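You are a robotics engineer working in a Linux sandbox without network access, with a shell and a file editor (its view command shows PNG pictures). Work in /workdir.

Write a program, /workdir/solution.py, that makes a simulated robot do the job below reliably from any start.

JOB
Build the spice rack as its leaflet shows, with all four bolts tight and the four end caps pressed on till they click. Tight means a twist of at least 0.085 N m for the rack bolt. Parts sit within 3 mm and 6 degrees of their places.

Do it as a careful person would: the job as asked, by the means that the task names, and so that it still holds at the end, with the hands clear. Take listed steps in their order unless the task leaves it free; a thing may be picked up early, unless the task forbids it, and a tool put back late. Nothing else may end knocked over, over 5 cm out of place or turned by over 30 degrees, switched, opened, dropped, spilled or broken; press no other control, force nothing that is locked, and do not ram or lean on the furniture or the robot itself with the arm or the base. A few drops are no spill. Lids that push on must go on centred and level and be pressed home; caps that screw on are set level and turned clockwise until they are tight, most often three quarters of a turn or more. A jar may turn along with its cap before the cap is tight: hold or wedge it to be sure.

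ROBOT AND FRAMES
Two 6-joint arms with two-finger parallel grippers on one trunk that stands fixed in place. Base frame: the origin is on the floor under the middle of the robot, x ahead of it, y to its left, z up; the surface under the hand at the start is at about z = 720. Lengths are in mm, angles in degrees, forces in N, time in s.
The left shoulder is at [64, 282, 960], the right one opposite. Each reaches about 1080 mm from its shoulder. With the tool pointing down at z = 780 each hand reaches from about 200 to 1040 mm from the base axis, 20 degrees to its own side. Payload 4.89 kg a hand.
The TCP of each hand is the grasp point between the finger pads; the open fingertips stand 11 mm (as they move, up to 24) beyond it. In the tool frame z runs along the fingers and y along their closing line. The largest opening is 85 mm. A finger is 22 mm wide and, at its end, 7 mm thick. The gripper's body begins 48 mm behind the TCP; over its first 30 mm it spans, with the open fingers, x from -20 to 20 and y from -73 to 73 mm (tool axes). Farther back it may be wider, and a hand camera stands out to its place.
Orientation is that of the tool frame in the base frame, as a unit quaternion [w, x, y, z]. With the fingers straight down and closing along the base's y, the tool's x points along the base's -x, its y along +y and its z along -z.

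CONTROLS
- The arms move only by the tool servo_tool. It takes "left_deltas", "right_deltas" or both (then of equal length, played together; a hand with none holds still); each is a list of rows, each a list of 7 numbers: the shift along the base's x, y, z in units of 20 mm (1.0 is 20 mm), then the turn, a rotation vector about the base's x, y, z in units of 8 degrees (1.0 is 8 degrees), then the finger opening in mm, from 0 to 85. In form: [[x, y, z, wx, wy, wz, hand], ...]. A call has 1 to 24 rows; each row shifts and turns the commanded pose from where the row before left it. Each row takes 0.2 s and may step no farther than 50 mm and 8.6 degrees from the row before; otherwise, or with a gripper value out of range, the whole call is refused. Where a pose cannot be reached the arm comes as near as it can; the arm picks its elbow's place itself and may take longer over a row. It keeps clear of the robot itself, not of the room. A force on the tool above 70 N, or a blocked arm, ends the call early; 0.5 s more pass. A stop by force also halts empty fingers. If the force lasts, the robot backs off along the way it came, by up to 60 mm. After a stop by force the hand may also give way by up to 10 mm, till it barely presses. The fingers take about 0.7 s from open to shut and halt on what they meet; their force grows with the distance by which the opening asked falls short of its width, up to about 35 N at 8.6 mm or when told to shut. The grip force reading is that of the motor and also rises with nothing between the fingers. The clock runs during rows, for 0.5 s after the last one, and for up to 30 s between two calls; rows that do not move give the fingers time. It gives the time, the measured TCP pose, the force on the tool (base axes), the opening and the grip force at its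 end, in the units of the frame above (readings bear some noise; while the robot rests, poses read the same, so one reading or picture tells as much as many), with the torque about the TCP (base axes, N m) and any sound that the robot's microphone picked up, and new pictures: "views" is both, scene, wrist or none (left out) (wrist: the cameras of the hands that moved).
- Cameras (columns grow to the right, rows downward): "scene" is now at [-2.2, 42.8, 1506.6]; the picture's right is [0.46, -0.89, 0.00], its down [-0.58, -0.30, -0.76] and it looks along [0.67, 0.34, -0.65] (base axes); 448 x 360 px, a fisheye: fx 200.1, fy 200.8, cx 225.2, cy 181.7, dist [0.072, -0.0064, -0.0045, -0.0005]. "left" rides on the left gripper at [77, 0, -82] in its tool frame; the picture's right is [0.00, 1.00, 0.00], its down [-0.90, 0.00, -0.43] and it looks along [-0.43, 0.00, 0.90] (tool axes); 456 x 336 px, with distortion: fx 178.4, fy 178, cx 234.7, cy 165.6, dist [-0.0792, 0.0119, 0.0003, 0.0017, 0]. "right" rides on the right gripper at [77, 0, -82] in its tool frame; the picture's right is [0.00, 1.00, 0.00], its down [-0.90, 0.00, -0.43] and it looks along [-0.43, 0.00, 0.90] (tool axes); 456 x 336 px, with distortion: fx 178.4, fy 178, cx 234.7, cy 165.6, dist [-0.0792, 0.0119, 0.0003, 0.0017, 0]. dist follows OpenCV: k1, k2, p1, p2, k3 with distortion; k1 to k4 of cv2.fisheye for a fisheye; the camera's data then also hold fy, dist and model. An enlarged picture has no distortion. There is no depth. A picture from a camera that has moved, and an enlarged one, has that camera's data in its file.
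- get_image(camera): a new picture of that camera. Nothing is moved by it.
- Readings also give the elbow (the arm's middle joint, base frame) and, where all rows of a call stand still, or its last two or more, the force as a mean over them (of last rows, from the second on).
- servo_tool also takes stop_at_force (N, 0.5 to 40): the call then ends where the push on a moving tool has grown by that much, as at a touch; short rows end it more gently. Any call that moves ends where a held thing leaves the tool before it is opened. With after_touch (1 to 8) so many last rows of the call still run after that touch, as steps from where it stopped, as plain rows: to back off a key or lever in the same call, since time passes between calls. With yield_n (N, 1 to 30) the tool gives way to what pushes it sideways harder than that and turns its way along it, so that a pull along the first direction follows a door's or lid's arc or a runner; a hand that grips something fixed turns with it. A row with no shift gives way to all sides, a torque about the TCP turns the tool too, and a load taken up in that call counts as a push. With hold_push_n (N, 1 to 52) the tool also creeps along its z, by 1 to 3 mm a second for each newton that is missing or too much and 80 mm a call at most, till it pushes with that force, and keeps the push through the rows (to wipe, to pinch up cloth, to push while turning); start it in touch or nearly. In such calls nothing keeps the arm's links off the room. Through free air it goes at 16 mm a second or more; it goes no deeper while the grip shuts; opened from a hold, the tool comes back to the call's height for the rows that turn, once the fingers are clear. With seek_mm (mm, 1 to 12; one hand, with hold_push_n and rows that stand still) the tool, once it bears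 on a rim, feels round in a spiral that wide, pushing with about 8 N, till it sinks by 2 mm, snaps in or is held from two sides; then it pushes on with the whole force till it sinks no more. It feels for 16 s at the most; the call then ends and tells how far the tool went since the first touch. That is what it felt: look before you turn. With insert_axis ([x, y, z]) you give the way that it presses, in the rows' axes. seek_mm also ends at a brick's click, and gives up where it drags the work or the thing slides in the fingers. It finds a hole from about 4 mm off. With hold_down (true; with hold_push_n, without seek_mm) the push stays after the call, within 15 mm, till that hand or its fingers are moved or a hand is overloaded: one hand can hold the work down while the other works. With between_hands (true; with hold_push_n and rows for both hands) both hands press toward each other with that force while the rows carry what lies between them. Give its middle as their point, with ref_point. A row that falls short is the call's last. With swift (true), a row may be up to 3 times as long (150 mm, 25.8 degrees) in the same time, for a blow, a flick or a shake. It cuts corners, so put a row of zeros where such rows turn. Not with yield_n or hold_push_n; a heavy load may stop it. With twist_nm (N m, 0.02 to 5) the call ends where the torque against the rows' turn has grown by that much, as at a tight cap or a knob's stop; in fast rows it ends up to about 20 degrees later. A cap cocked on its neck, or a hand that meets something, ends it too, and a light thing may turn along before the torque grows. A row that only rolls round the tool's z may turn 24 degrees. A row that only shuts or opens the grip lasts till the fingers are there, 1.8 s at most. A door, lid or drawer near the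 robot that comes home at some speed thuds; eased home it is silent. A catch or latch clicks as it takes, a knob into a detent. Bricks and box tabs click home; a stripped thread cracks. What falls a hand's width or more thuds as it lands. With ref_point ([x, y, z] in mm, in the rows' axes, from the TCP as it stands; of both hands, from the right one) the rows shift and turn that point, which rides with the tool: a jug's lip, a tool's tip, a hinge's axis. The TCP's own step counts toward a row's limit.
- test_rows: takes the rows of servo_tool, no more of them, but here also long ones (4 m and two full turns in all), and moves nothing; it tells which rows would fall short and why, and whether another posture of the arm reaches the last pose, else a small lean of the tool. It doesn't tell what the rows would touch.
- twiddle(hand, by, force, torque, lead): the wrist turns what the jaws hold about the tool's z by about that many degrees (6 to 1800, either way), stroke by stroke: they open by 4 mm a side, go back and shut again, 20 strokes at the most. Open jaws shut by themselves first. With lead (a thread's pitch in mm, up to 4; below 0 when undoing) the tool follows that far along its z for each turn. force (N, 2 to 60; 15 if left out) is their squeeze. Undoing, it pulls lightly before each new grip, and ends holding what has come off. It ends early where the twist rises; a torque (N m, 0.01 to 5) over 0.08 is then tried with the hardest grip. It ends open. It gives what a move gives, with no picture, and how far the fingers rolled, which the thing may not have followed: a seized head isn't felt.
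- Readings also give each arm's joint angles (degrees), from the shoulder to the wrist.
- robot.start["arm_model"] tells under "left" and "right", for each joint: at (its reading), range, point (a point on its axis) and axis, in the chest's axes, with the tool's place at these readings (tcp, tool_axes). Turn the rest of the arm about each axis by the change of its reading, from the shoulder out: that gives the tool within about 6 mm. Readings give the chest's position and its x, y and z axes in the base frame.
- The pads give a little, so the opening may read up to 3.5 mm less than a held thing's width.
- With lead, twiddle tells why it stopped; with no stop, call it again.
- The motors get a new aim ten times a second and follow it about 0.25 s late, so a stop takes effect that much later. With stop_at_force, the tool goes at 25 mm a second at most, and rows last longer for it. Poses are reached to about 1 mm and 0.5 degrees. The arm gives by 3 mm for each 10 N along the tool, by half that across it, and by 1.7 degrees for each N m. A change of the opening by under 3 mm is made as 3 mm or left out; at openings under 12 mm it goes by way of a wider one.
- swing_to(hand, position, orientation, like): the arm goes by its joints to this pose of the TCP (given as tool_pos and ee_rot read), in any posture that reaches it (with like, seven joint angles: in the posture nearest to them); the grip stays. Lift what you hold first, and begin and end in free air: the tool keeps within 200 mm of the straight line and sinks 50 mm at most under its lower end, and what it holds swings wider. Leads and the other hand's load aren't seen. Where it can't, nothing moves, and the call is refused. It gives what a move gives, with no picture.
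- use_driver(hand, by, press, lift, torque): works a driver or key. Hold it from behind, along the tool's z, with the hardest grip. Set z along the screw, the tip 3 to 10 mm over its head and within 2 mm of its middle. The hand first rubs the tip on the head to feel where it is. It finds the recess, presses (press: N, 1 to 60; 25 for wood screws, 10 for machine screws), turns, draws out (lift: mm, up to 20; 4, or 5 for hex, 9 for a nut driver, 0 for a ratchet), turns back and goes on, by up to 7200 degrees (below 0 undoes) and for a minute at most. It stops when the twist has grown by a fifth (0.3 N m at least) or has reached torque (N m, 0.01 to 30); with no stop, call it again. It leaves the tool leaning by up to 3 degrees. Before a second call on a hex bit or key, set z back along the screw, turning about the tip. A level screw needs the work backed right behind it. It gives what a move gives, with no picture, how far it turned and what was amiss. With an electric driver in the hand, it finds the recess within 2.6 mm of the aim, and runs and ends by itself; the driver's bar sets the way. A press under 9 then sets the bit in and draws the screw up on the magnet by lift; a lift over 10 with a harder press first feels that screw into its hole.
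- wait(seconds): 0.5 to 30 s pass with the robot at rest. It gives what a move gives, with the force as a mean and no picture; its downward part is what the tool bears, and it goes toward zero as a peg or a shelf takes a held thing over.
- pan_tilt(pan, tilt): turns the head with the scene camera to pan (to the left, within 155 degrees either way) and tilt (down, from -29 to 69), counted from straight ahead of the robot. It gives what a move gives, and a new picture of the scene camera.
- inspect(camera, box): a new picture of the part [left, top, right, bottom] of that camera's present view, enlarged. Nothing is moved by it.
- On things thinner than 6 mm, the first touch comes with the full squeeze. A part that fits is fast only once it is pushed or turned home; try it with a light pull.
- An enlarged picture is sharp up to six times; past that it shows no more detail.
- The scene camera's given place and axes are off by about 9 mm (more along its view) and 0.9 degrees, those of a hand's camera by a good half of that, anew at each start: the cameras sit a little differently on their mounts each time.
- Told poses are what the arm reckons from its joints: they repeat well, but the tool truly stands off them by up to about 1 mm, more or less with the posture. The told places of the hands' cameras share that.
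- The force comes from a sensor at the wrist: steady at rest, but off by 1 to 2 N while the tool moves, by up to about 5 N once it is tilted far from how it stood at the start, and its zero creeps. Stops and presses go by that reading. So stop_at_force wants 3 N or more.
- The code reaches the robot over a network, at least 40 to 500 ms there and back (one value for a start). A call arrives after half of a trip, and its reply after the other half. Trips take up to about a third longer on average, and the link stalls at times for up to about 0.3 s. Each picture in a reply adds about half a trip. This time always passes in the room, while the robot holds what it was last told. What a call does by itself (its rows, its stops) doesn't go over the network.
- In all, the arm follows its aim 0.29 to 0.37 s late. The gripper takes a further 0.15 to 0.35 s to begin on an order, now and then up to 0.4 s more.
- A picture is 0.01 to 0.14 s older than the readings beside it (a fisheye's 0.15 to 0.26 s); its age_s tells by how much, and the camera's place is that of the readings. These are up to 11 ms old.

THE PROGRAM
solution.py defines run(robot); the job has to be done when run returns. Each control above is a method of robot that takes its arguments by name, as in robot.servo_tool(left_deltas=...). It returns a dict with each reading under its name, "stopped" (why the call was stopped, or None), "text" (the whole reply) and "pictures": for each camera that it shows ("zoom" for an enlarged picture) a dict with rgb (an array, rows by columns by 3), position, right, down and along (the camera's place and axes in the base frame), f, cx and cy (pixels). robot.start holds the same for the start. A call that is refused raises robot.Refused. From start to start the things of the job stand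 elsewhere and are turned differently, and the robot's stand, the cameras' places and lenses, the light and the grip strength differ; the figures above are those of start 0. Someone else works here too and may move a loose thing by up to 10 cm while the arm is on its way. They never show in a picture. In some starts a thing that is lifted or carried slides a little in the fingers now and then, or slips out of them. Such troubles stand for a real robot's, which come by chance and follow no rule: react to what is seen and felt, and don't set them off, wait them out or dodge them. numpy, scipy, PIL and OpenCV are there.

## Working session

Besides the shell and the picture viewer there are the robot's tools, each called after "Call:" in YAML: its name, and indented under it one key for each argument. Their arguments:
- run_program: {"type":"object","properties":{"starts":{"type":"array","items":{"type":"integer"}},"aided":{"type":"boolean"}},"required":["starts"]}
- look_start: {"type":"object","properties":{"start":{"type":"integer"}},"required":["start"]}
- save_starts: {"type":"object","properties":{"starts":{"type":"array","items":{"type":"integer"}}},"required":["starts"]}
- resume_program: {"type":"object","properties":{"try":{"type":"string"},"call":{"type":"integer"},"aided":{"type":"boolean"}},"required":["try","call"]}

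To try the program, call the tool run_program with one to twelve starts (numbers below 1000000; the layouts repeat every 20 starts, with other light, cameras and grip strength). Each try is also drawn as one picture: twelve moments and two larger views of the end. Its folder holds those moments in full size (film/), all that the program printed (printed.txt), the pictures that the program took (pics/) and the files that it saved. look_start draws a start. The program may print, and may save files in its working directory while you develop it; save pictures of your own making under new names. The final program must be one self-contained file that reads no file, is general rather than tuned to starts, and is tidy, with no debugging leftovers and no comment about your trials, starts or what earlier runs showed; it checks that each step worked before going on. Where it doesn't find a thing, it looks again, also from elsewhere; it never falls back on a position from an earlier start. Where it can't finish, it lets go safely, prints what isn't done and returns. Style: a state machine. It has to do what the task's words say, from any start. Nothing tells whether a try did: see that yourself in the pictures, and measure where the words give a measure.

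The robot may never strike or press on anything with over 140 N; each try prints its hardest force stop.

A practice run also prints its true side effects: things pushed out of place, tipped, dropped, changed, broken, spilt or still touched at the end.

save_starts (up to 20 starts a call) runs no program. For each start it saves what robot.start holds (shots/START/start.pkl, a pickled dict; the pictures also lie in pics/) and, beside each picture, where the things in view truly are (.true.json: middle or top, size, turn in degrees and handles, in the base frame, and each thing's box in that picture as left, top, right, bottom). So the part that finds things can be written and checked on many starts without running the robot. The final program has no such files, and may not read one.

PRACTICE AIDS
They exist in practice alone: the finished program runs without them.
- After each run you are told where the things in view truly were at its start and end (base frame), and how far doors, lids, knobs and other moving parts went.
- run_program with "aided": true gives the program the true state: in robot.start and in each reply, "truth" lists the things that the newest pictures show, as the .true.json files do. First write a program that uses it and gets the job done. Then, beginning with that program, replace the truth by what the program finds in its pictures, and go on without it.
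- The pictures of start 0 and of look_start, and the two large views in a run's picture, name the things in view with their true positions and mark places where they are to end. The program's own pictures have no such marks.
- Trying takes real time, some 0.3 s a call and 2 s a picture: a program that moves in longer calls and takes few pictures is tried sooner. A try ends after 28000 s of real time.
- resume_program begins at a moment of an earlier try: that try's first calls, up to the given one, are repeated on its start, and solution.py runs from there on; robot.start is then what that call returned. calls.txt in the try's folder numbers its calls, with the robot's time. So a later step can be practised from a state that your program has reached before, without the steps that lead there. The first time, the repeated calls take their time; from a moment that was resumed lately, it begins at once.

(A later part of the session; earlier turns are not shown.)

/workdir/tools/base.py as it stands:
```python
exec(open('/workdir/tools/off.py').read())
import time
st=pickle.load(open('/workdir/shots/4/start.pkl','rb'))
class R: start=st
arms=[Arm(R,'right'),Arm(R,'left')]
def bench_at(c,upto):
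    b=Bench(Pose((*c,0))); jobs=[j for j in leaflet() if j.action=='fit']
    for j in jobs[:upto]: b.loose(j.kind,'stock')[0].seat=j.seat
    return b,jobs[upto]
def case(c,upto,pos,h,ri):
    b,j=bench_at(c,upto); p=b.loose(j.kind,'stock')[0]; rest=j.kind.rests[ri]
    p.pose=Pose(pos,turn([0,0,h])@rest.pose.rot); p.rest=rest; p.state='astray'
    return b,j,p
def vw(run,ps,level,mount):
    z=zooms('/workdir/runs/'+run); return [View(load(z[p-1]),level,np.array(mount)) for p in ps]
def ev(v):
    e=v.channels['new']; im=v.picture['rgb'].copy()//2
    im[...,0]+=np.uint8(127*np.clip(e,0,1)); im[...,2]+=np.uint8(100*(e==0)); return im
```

```bash
cd /workdir && cat tools/mock.py; cat /tmp/mc.py
```

```text
exec(open('/workdir/tools/base.py').read())
COL={'dark':(60,60,62),'wood':(200,160,105),'teal':(70,150,160),'glint':(205,205,200)}
class Mock:
    class Refused(Exception): pass
    def __init__(s):
        s.start=st; s.r=dict(st); s.r['stopped']=None; s.r['text']=''; s.scene=[]; s.pics=[]
        s.cam={a.side:a.camera for a in arms}
    def pose(s,side):
        w,x,y,z=s.r[side+'_ee_rot']; return Pose(s.r[side+'_tool_pos'],Rotation.from_quat([x,y,z,w]).as_matrix())
    def servo_tool(s,**k):
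        s.r=dict(s.r)
        for side in ('left','right'):
            for row in k.get(side+'_deltas',[]):
                p=s.pose(side); x,y,z,w=Rotation.from_matrix(turn(8*np.array(row[3:6]))@p.rot).as_quat()
                s.r[side+'_tool_pos']=p.pos+20*np.array(row[:3]); s.r[side+'_ee_rot']=[w,x,y,z]; s.r[side+'_opening']=row[6]
        return s.r
    def inspect(s,camera,box):
        L=st['pictures'][camera]; c=s.pose(camera)@s.cam[camera]; k=456/(box[2]-box[0])
        pic=dict(position=c.pos,right=c.rot[:,0],down=c.rot[:,1],along=c.rot[:,2],f=L['f']*k*.93,cx=(L['cx']-box[0])*k,cy=(L['cy']-box[1])*k,rgb=np.zeros((336,456,3),np.uint8))
        v=View(pic,735.); im=np.full((336,456,3),(95,135,110),np.uint8)
        hand=hand_points(85); T=s.pose(camera).shifted(z=-735)
        F=[(T(hand[(sd*hand[:,1]>5)&(hand[:,2]>-40)]*(.9,.97,1)),COL['dark']) for sd in (-1,1)]
        for pts,col in s.scene[:1]+sorted(s.scene[1:],key=lambda q:q[0][:,2].max()+12*(len(q[0])==28))+F:
            cv2.fillConvexPoly(im,cv2.convexHull(np.int32(np.clip(v.project(pts),-2e4,2e4)*16)),col,cv2.LINE_AA,4)
        pic['rgb']=np.clip(cv2.GaussianBlur(im,(0,0),.8)+np.random.normal(0,2,im.shape),0,255).astype(np.uint8); s.pics.append(pic['rgb'])
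        return {'pictures':{'zoom':pic}}
def cut(box,n=4):
    k=np.ptp(box,axis=0).argmax(); lo,hi=box[0],box[-1]; e=np.linspace(lo[k],hi[k],n+1)
    return [block(*[(e[i],e[i+1]) if a==k else (lo[a],hi[a]) for a in range(3)]) for i in range(n)]
def scene_of(b,part,pose):
    S=[(b.board(BOARD),(160,170,175))]+[(P(q),COL[l]) for P,B,l in b.things(part) if l!='plain' for box in B for q in ([box] if np.ptp(box[:,2])<50 else cut(box))]
    k=part.kind; boxes=FRAME_BARS+FRAME_POSTS+FRAME_PRONGS if k is FRAME else k.boxes
    S+=[(pose(q),COL[k.look]) for box in boxes for q in cut(box)]
    if pose.rot[2,2]>.6:
        if k is SLAT: S+=[(pose(d.corners)+(0,0,.01),(50,40,30)) for d in SLAT_HOLES]
        if k is SHELF: S+=[(pose(d.corners),(205,205,200)) for d in SHELF_TOPS]
    return S
C=[(710,80),(660,-20),(760,130),(760,30),(610,130),(610,-20),(810,-70),(810,80),(710,30)]
if __name__=='__main__':
  rng=np.random.default_rng(int(os.environ.get('S',0)))
  for name in sys.argv[1].split(','):
    for n in range(int(os.environ.get('N',10))):
        upto={'slat':rng.choice([0,1,2,10,11]),'frame':rng.choice([3,4]),'shelf':5}[name]
        c=C[rng.integers(len(C))]; b,j=bench_at(c,upto); k=j.kind; p=b.loose(k,'stock')[0]; seat=b.rack@j.seat
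        u=rng.uniform(); at=(p.home.pos*u+seat.pos*(1-u))*(1,1,0); xy=at[:2]+rng.normal(0,35,2)
        ang={'slat':(rng.choice([0,90,rng.uniform(0,90)]),rng.normal(0,6),90+rng.normal(0,15)),'frame':(rng.choice([0,90,90,rng.uniform(20,90)])+rng.normal(0,4),rng.normal(0,7),rng.uniform(0,360)),'shelf':(rng.normal(0,10),rng.normal(0,8),90+rng.normal(0,10))}[name]
        pose=Pose((*xy,330),angles_turn(ang))@Pose(-k.centre); p.state='missing'
        while b.distance(pose(k.points),p)>0.5: pose=pose.shifted(z=-max(.5,b.distance(pose(k.points),p)))
        m=Mock(); m.scene=scene_of(b,p,pose); B=Builder(m); B.bench=b; B.jobs=[j]
        for a in B.arms: a.calibrated=True
        B.arm=B.arms[0]; t=time.time()
        try: ok=B.trace(p,at)
        except Trouble as e: ok=str(e)
        err=min(np.abs((p.pose@a)(k.points[[0,-1]])-pose(k.points[[0,-1]])).max() for a in k.alike) if k is not SLAT else min(np.abs((p.pose@a)([(-108,0,-7),(108,0,-7)])-pose([(-108,0,-7),(108,0,-7)])).max() for a in k.alike)
        print(name,upto,c,(pose(k.centre)-(*c,0)).round(),np.round(ang),ok,'err %.1f %s'%(err,(pose.inverse()(p.pose(k.centre))-k.centre).round(1)) if ok is True else '','rest',p.rest.roll,len(m.pics),'%.0fs'%(time.time()-t),flush=True)
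        if ok is not True or err>5: sheet([cv2.resize(i,None,fx=.6,fy=.6) for i in m.pics],4,'/tmp/f_%s%d.png'%(name,n))
exec(open('/tmp/pl.py').read().split("if __name__")[0])
import collections
rng=np.random.default_rng(int(sys.argv[2]) if len(sys.argv)>2 else 0)
CASES={'bolt':(7,1,60),'boltup':(7,2,60),'cap1':(15,1,60),'cap2':(15,2,60),'cap3':(15,3,60),'boltshelf':(8,1,0),'cap2shelf':(15,2,0),'slat':(1,0,35),'rod':(12,1,35),'frame':(3,1,70),'frame2':(4,1,70),'shelf':(5,1,25)}
C=[(710,80),(660,-20),(760,130),(760,30),(610,130),(610,-20),(810,-70),(810,80),(710,30)]
for name in sys.argv[1].split(','):
    upto,ri,sig=CASES[name]; res=collections.Counter(); t=time.time(); bad=[]
    while sum(res.values())<int(os.environ.get('N',24)):
        c=C[rng.integers(len(C))]; b,j=bench_at(c,upto); k=j.kind; ps=b.loose(k,'stock'); p=ps[rng.integers(len(ps))]; rest=k.rests[ri]
        xy=p.home.pos[:2]+rng.normal(0,sig,2) if sig else np.array(c)+rng.uniform((-35,-145),(35,145))
        h=rng.uniform(0,360) if k.lever<60 else p.home.heading+rng.normal(0,10)
        ok=False
        for z in ((-15,0,6,8,10.4,16,22) if sig else (133,152)):
            pose=Pose((*xy,z),yaw=h)@rest.pose; P=pose(k.points); P[:,2]=np.maximum(P[:,2],z+.5)
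            if b.distance(P,p)>0: ok=b.distance(P-(0,0,1.5),p)<0 and (k.lever>30 or b.distance([(*xy,z-1)],p)<0); break
        if not ok: continue
        p.pose,p.rest,p.state=pose,rest,'astray'; seat=b.rack@j.seat
        A=arms if upto>4 else arms[1:]
        plan=b.choose_plan({p:pose},seat,A); r='direct'
        if not plan and rest.use!='tip':
            plan=b.rescue_plan(p,seat,A); r='rest%d%s'%(k.rests.index(plan.rest),'r' if plan.grasp.rough else '') if plan else ''
        if not plan:
            r='drag' if b.drag_path(p,max(A,key=lambda a:min(a.slack(hand_at(*pose.pos)),120))) else 'NONE'; bad.append((r,c,(xy-c).round().tolist(),z,round(h)))
        res[r]+=1
    print(name,dict(res),'%.0fs'%(time.time()-t),*bad[:8],sep='\n    ' if bad else ' ')
```

```bash
cd /workdir && ls && wc -l src/*.py && cat build.sh && cat src/1_geometry.py
```

```text
__pycache__
build.sh
old
pics
runs
shots
solution.py
src
start0
tools
   160 src/1_geometry.py
   302 src/2_pictures.py
   200 src/3_arms.py
   269 src/4_kit.py
   268 src/5_bench.py
   592 src/6_job.py
   123 src/dev.py
    44 src/drops.py
    31 src/drops2.py
     5 src/notight.py
  1994 total
#!/bin/sh
# build.sh [dev [extra]]
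cd /workdir
cat src/1_geometry.py src/2_pictures.py src/3_arms.py src/4_kit.py src/5_bench.py src/6_job.py > solution.py
if [ "$1" = dev ]; then cat src/dev.py $2 >> solution.py; fi
python3 -m py_compile solution.py && wc -l solution.py
import contextlib
import functools
import itertools
import math
import re
from dataclasses import dataclass, field, replace

import cv2
import numpy as np
from scipy.optimize import differential_evolution, least_squares
from scipy.spatial.transform import Rotation

BOARD_HEIGHT = 735.0


class Trouble(Exception):
    """A step did not work; the text says what was seen or felt."""


class Slipped(Trouble):
    """The thing in the fingers has left them."""


class OutOfReach(Trouble):
    """The arm cannot get to a pose, or has no room there."""


# ---------------------------------------------------------------- geometry

def turn(vector):
    """Rotation matrix of a rotation vector in degrees."""
    return Rotation.from_rotvec(vector, degrees=True).as_matrix()


def turn_vector(matrix):
    return Rotation.from_matrix(matrix).as_rotvec(degrees=True)


def angles_turn(angles):
    """Rotation matrix of roll, pitch and heading."""
    return Rotation.from_euler("xyz", angles, degrees=True).as_matrix()


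def wrap(angle, period=360.0):
    return (angle + period / 2) % period - period / 2


def apart(a, b):
    """Level distance of two points."""
    return math.hypot(a[0] - b[0], a[1] - b[1])


class Pose:
    """A rigid placement: a @ b chains two of them, a(points) maps points."""

    def __init__(self, pos=(0, 0, 0), rot=None, yaw=0.0):
        self.pos = np.array(pos, float)
        self.rot = turn([0, 0, yaw]) if rot is None else np.array(rot, float)

    def __matmul__(self, other):
        return Pose(self(other.pos), self.rot @ other.rot)

    def __call__(self, points):
        return np.asarray(points, float) @ self.rot.T + self.pos

    def inverse(self):
        return Pose(-self.rot.T @ self.pos, self.rot.T)

    def shifted(self, x=0.0, y=0.0, z=0.0):
        """Moved along the base axes."""
        return Pose(self.pos + (x, y, z), self.rot)

    def at_height(self, z):
        return Pose((self.pos[0], self.pos[1], z), self.rot)

    def turned(self, pivot, vector):
        """Turned about a point by a rotation vector in the base axes."""
        return Pose(pivot, turn(vector)) @ self.shifted(*-np.asarray(pivot))

    def rolled(self, pivot, angle):
        """Turned about its x axis through one of its points, till it has this roll."""
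        _, pitch, heading = self.angles
        return Pose(self(pivot), angles_turn([angle, pitch, heading])) @ Pose(-pivot)

    @property
    def angles(self):
        """Roll, pitch and heading."""
        return Rotation.from_matrix(self.rot).as_euler("xyz", degrees=True)

    @property
    def heading(self):
        """Heading of the x axis."""
        return math.degrees(math.atan2(self.rot[1, 0], self.rot[0, 0]))

    @property
    def yaw(self):
        """Heading of the y axis, counted from the base's y."""
        return math.degrees(math.atan2(-self.rot[0, 1], self.rot[1, 1]))

    @property
    def tilt(self):
        """How far the z axis is from pointing straight down."""
        return math.degrees(math.acos(np.clip(-self.rot[2, 2], -1, 1)))


def nudge(values):
    """The small pose of three shifts and three turns."""
    return Pose(values[:3], turn(values[3:]))


DOWN = Pose(rot=np.diag([-1.0, 1.0, -1.0]))


def hand_at(x, y, z, yaw=0.0):
    """The tool pointing straight down."""
    return Pose((x, y, z), yaw=yaw) @ DOWN


def tips_at(x, y, z, lean=0.0):
    """The tool with its shut fingertips at this point, leaning about the fingers' closing line."""
    return Pose((x, y, z), turn([0, -lean, 0])) @ hand_at(0, 0, tip_reach(0))


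def way_out(tool):
    """The steepest way up that keeps to the plane of the finger pads."""
    way = (0, 0, 1) - tool.rot[2, 1] * tool.rot[:, 1]
    return way / np.linalg.norm(way)


def tip_reach(opening):
    """How far the fingertips stand beyond the TCP."""
    return float(np.interp(opening, [0, 20, 40, 60, 75, 85], [24, 24, 22.7, 19.3, 15.2, 11]))


def block(x, y, z):
    """Corners of a box; each argument is a half width or a pair of limits."""
    limits = [(-v, v) if np.isscalar(v) else v for v in (x, y, z)]
    return np.array(list(itertools.product(*limits)), float)


def lattice(box, spacing):
    """Points that fill a box."""
    axes = [np.linspace(low, high, math.ceil((high - low) / spacing) + 1) for low, high in zip(box[0], box[-1])]
    return np.array(list(itertools.product(*axes)))


def circles(*sections):
    """Corners of a round piece along z, from pairs of radius and height."""
    angles = np.linspace(0, 2 * math.pi, 28, endpoint=False)
    return np.concatenate([np.stack([r * np.cos(angles), r * np.sin(angles), z + 0 * angles], 1) for r, z in sections])


def rounded(half_x, half_y, height, radius):
    """Corners of a box with rounded edges that hangs from z = 0."""
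    ball = np.array([v for v in itertools.product((-1, 0, 1), repeat=3) if any(v)], float)
    ball *= radius / np.linalg.norm(ball, axis=1, keepdims=True)
    core = block(half_x - radius, half_y - radius, (radius - height, -radius))
    return (core[:, None] + ball).reshape(-1, 3)
```

```bash
cd /workdir && cat src/2_*.py
```

```text
# ---------------------------------------------------------------- pictures

def camera_pose(picture):
    return Pose(picture["position"], np.stack([picture[k] for k in ("right", "down", "along")], 1))


class View:
    """An undistorted picture with its camera, corrected by the measured mounting error."""

    def __init__(self, picture, level, mount=np.zeros(6), fingers=()):
        self.picture, self.fingers = picture, fingers
        self.camera = camera_pose(picture).shifted(z=-level) @ nudge(mount)
        self.f = picture["f"]
        self.centre = np.array([picture["cx"], picture["cy"]]) - 0.5
        self.size = np.array(picture["rgb"].shape[1::-1])
        self.channels = {}

    def project(self, points):
        local = (np.asarray(points, float) - self.camera.pos) @ self.camera.rot
        return self.centre + self.f * local[..., :2] / np.maximum(local[..., 2:], 1.0)

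    def on_level(self, pixels, z):
        """Where the rays of these pixels meet the level z."""
        flat = (np.asarray(pixels, float) - self.centre) / self.f
        rays = np.concatenate([flat, np.ones_like(flat[..., :1])], -1) @ self.camera.rot.T
        return self.camera.pos + rays * ((z - self.camera.pos[2]) / rays[..., 2:])

    def shows(self, points, margin=4):
        pixels = self.project(points)
        return np.all((pixels > margin) & (pixels < self.size - 1 - margin), -1)

    def channel(self, name):
        """One number a pixel that is high on light, dark, wooden, teal or glinting things."""
        if not self.channels:
            r, g, b = np.moveaxis(np.sqrt(self.picture["rgb"].astype(np.float32) + 8) / 16, 2, 0)
            light = (r + g + b) / 3
            glints = cv2.GaussianBlur(np.abs(light - cv2.GaussianBlur(light, (0, 0), 2)), (0, 0), 1.5)
            self.channels = {"light": light, "dark": -light, "wood": 2 * (r - b), "teal": g + b - 2 * r,
                             "glint": 4 * glints}
        return self.channels[name]

    def discount(self, name, scenery, ground):
        """Blank out a channel on the known things that are high in it, and mark what else stands out from the ground.

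        scenery holds the corners and the channel of each known piece, from low to high.
        """
        known = np.zeros(self.size[::-1], np.uint8)
        for corners, look in [*scenery, *((finger, name) for finger in self.fingers)]:
            cv2.fillConvexPoly(known, cv2.convexHull(np.int32(self.project(corners).round())), int(look == name))
        rim = 2 * round(2 * self.f / self.camera.pos[2]) + 1
        self.channel(name)[cv2.dilate(known, np.ones((rim, rim))) > 0] = np.nan
        plain = np.nanmedian(self.at(name, self.project([ground[self.shows(ground)]])))
        new = np.nan_to_num(np.clip((self.channel(name) - plain - 0.15) / 0.06, -1, 1))
        self.channels["new"] = np.pad(new[1:-1, 1:-1], 1)

    def at(self, name, pixels):
        return cv2.remap(self.channel(name), pixels.astype(np.float32), None, cv2.INTER_LINEAR,
                         borderMode=cv2.BORDER_REPLICATE)

    def sample(self, name, points):
        """The channel at these points; its median where they are out of the picture."""
        return np.where(self.shows(points, 0), self.at(name, self.project(points)), np.median(self.channel(name)))


def plane_grid(half_x, half_y, cell):
    """Points of the plane z = 0: rows run along x, columns along y."""
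    nx, ny = int(round(half_x / cell)), int(round(half_y / cell))
    x, y = np.mgrid[-nx:nx + 1, -ny:ny + 1] * cell
    return np.stack([x, y, np.zeros_like(x)], -1)


def likeness(image, pattern, window, floor=0.02):
    """Correlation (-1 to 1) of a pattern within its window, damped where the image is flat."""
    weight = (window / window.sum()).astype(np.float32)
    pattern = pattern - (pattern * weight).sum()
    pattern = (pattern * weight / math.sqrt((pattern ** 2 * weight).sum())).astype(np.float32)
    image = image - image.mean()
    mean = cv2.matchTemplate(image, weight, cv2.TM_CCORR)
    spread = cv2.matchTemplate(image * image, weight, cv2.TM_CCORR) - mean ** 2
    return cv2.matchTemplate(image, pattern, cv2.TM_CCORR) / np.sqrt(np.maximum(spread, 0) + floor ** 2)


def peak(scores):
    """Offset of the highest score from the middle, in cells, and the score."""
    index = np.array(np.unravel_index(scores.argmax(), scores.shape))
    offset = index - (np.array(scores.shape) - 1) / 2
    for axis, step in enumerate(np.eye(2, dtype=int)):
        if 0 < index[axis] < scores.shape[axis] - 1:
            low, top, high = (scores[tuple(index + k * step)] for k in (-1, 0, 1))
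            offset[axis] += (low - high) / min(2 * (low - 2 * top + high), -1e-9)
    return offset, float(scores.max())


class Solid:
    """A convex piece that is higher (sign 1) or lower (-1) in a channel than what lies behind it."""

    def __init__(self, corners, channel, sign=1):
        self.corners, self.channel, self.sign = np.array(corners, float), channel, sign

    def like(self, other):
        return (self.channel, self.sign) == (other.channel, other.sign)

    def outline(self, view, pose):
        """Points of the outline in the piece's frame, their pixels and their inward normals in the picture."""
        pixels = view.project(pose(self.corners))
        starts = cv2.convexHull(pixels.astype(np.float32), returnPoints=False).ravel()
        ends = np.roll(starts, -1)
        sides = self.corners[ends] - self.corners[starts]
        counts = np.clip(np.linalg.norm(sides, axis=1) / 1.2, 1, 28).astype(int)
        side = np.repeat(np.arange(len(sides)), counts)
        shares = np.concatenate([(np.arange(count) + 0.5) / count for count in counts])
        points = self.corners[starts][side] + shares[:, None] * sides[side]
        normals = (pixels[ends] - pixels[starts])[side, ::-1] * (-1, 1)
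        return points, view.project(pose(points)), normals / np.linalg.norm(normals, axis=1, keepdims=True)

    def contrast(self, view, pixels, normals, width):
        """The step across the outline at these pixels; on glinting steel any step in colour counts as well."""
        def step(name, offsets=(-1, -0.4, 0.4, 1)):
            return sum(np.sign(offset) / 2 * view.at(name, pixels + offset * width * normals) for offset in offsets)

        if self.channel == "glint":
            return np.hypot(step("light"), step("wood")) + np.maximum(step("glint", (-3, 2)), 0)
        return self.sign * step(self.channel)


def disc(x, y, z, radius, sign):
    return Solid(circles((radius, z)) + (x, y, 0), "light", sign)


def corners_of(solids):
    return np.concatenate([solid.corners for solid in solids])


def middle_of(solids):
    corners = corners_of(solids)
    return (corners.min(0) + corners.max(0)) / 2


def search_pattern(view, solids, guess, reach, turns):
    """Poses on the guess's level at which the picture is like the solids seen from above, with scores, best first."""
    cell = 0.5 if reach <= 45 else 1.0
    middle = guess(middle_of(solids))
    pieces = [(guess(solid.corners) - middle) / cell for solid in solids]
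    span = np.linalg.norm(np.concatenate(pieces)[:, :2], axis=1).max()
    rim, count, first = round(3.5 / cell), round(reach / cell), solids[0]
    half = math.ceil(span) + rim
    image = first.sign * view.sample(first.channel, middle + plane_grid(half + count, half + count, 1) * cell)
    best, angles = np.full((2, 2 * count + 1, 2 * count + 1), -1.0)
    for angle in np.linspace(-turns, turns, 2 * math.ceil(math.radians(turns) * span / 2) + 1):
        pattern = np.zeros((2 * half + 1, 2 * half + 1), np.uint8)
        for solid, piece in zip(solids, pieces):
            hull = cv2.convexHull(np.rint((Pose(yaw=angle)(piece)[:, 1::-1] + half) * 16).astype(np.int32))
            cv2.fillConvexPoly(pattern, hull, 255 * solid.like(first), cv2.LINE_8, 4)
        window = cv2.dilate(pattern, cv2.getStructuringElement(cv2.MORPH_ELLIPSE, (2 * rim + 1, 2 * rim + 1)))
        scores = likeness(image, pattern, window > 0)
        angles[scores > best] = angle
        best = np.maximum(best, scores)
    found = []
    for _ in range(6):
        i, j = np.unravel_index(best.argmax(), best.shape)
        pose = guess.turned(middle, (0, 0, angles[i, j])).shifted((i - count) * cell, (j - count) * cell)
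        found.append((pose, float(best[i, j])))
        along = pose.rot[1::-1, 0] * max(0.0, span - 50 / cell)
        cv2.line(best, np.int32((j, i) - along), np.int32((j, i) + along), -1.0, round(24 / cell))
    return found


def edges_of(view, solids, pose):
    """For each solid, those points of its outline that the picture shows and no like solid covers."""
    outlines = [solid.outline(view, pose) for solid in solids]
    for solid, (points, pixels, normals) in zip(solids, outlines):
        free = view.shows(pose(points))
        for other, (_, rim, inward) in zip(solids, outlines):
            if other is not solid and other.like(solid):
                free &= ((pixels - 2 * normals) @ inward.T < (rim * inward).sum(1)).any(1)
        if free.any():
            yield solid, points[free], pixels[free], normals[free]


@dataclass
class Fit:
    pose: Pose
    share: float = 0.0    # of the outline that lies on edges
    score: float = 0.0


def fit_outline(views, solids, guess, reach):
    """The pose near the guess at which the outlines of the solids lie on edges in the pictures.

    reach gives how far to search, for three shifts and three turns in level axes with x along the part,
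    or as one length by which any of them may move the outline.
    """
    axes = Pose(guess(middle_of(solids)), yaw=guess.heading)
    local = axes.inverse() @ guess
    levers = [np.linalg.norm(np.delete(local(corners_of(solids)), k, 1), axis=1).max() for k in range(3)]
    unit = np.r_[1, 1, 1, np.degrees(1 / np.array(levers))]
    reach = reach * unit if np.isscalar(reach) else np.array(reach, float)
    free = np.flatnonzero(reach)
    unit, reach = unit[free], reach[free]
    values, step, fit = np.zeros(6), 1.2, Fit(guess)
    while np.prod(2 * (counts := np.ceil(reach / unit / step)) + 1) > 9000:
        step *= 1.15
    while step > 0.03:
        trials = np.stack(np.meshgrid(*(np.arange(-n, n + 1) for n in counts)), -1).reshape(-1, len(free)) * step * unit
        nudged = [axes @ nudge(values + 0.1 * np.eye(6)[k]) @ local for k in free]
        steps = []
        for view in views:
            for solid, points, pixels, normals in edges_of(view, solids, fit.pose):
                slopes = np.array([view.project(pose(points)) - pixels for pose in nudged]) / 0.1
                scale = view.f / np.linalg.norm(fit.pose(points) - view.camera.pos, axis=1, keepdims=True)
                width = np.maximum(1.3 * max(step, 0.3) * scale, 1.5)
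                steps.append(solid.contrast(view, pixels + np.tensordot(trials, slopes, 1), normals, width))
        if not steps:
            return Fit(guess)
        steps = np.concatenate(steps, 1)
        scores = np.arcsinh(np.nan_to_num(steps, nan=0.04) / 0.05).mean(1)
        best = np.argmax(scores - 0.03 * (((values[free] + trials) / reach) ** 2).sum(1))
        values[free] += trials[best]
        share = (steps[best] > 0.03).sum() / max(np.isfinite(steps[best]).sum(), 0.3 * steps.shape[1])
        fit = Fit(axes @ nudge(values) @ local, float(share), float(scores[best]))
        step, counts = step / 1.7, np.full(len(free), 3 if len(free) < 4 else 2 if len(free) < 6 else 1)
    return fit


def fit_region(views, boxes, core, bounds):
    """The pose, within bounds on place and angles, at which the boxes cover what is new in the pictures.

    The points of the core are to lie on nothing else, and not under the table.
    """
    pixels = [np.argwhere(view.channel("new") > 0.5)[:, ::-1] for view in views]
    eyes = np.concatenate([np.tile(view.camera.pos, (len(new), 1)) for view, new in zip(views, pixels)])
    ends = np.concatenate([view.on_level(new, 0) for view, new in zip(views, pixels)])
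    near = np.linalg.norm(ends[:, :2] - np.mean(bounds[:2], 1), axis=1) < 330
    chosen = np.random.default_rng(0).permutation(np.flatnonzero(near))[:150]
    eyes, rays = eyes[chosen], ends[chosen] - eyes[chosen]

    def newness(rots, places):
        return np.array([view.at("new", view.project(core @ rots.transpose(0, 2, 1) + places)) for view in views])

    def cost(values):
        rots, places = angles_turn(values[3:].T), values[:3].T[:, None]
        starts, rates = ((eyes - places) @ rots).T, 1 / (rays @ rots).T
        covered = False
        for box in boxes:
            a, b = ((corner[:, None, None] - starts) * rates for corner in (box[0], box[-1]))
            covered |= np.minimum(a, b).max(0) < np.maximum(a, b).min(0)
        new, lowest = newness(rots, places), (rots[:, 2] @ core.T).min(1) + values[2]
        return -covered.mean(0) - np.minimum(new, 0.3 * new).mean((0, 2)) - 0.01 * np.minimum(lowest, 0)

    if len(chosen) < 150:
        return Fit(Pose())
    best = min((differential_evolution(cost, bounds, maxiter=120, tol=0.003, seed=seed, polish=False,
                                       updating="deferred", vectorized=True) for seed in range(8)),
               key=lambda result: result.fun)
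    pose = Pose(best.x[:3], angles_turn(best.x[3:]))
    return Fit(pose, float(newness(pose.rot[None], pose.pos).mean()))


class Spot:
    """A round mark: between two radii it is higher (sign 1) or lower (-1) in a channel than around."""

    def __init__(self, channel, sign, inner, outer, window):
        self.channel, self.sign = channel, sign
        self.inner, self.outer, self.window = inner, outer, window

    def solids(self, marks):
        edges = [(self.outer, self.sign), (self.inner, -self.sign)]
        return [Solid(circles((radius, 0)) + mark, self.channel, sign)
                for mark in marks for radius, sign in edges if radius]

    def find(self, view, pose, reach):
        """The mark's middle, within reach of the pose in its xy plane, or None."""
        if not view.shows(pose(plane_grid(self.outer, self.outer, self.outer))).all():
            return None
        cell = 0.25
        radius = np.linalg.norm(plane_grid(self.window, self.window, cell), axis=-1)
        pattern = np.clip((self.outer - radius) / cell + 0.5, 0, 1)
        if self.inner:
            pattern *= np.clip((radius - self.inner) / cell + 0.5, 0, 1)
        image = view.sample(self.channel, pose(plane_grid(reach + self.window, reach + self.window, cell)))
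        offset, score = peak(likeness(image, self.sign * pattern, radius <= self.window))
        if score < 0.55 or np.abs(offset).max() * cell > reach - 0.2:
            return None
        return pose([*offset * cell, 0])

    def sightings(self, view, marks, pose, reach=2.0):
        """Pairs of a mark and where it is seen, for the marks that are seen."""
        seen = [(mark, self.find(view, pose @ Pose(mark), reach)) for mark in marks]
        return [(np.array(mark, float), point) for mark, point in seen if point is not None]


def fit_marks(pairs, pose):
    """The pose, shifted and turned on its level, that lays the marks on their sightings, and the mean miss."""
    marks, points = (np.array(side) for side in zip(*pairs))

    def misses(v):
        return ((pose @ Pose((v[0], v[1], 0), yaw=v[2]))(marks) - points)[:, :2].ravel()

    v = least_squares(lambda v: np.r_[misses(v), 0.01 * v], np.zeros(3), loss="soft_l1", f_scale=0.3).x
    return pose @ Pose((v[0], v[1], 0), yaw=v[2]), float(np.sqrt(np.mean(misses(v) ** 2)))
```

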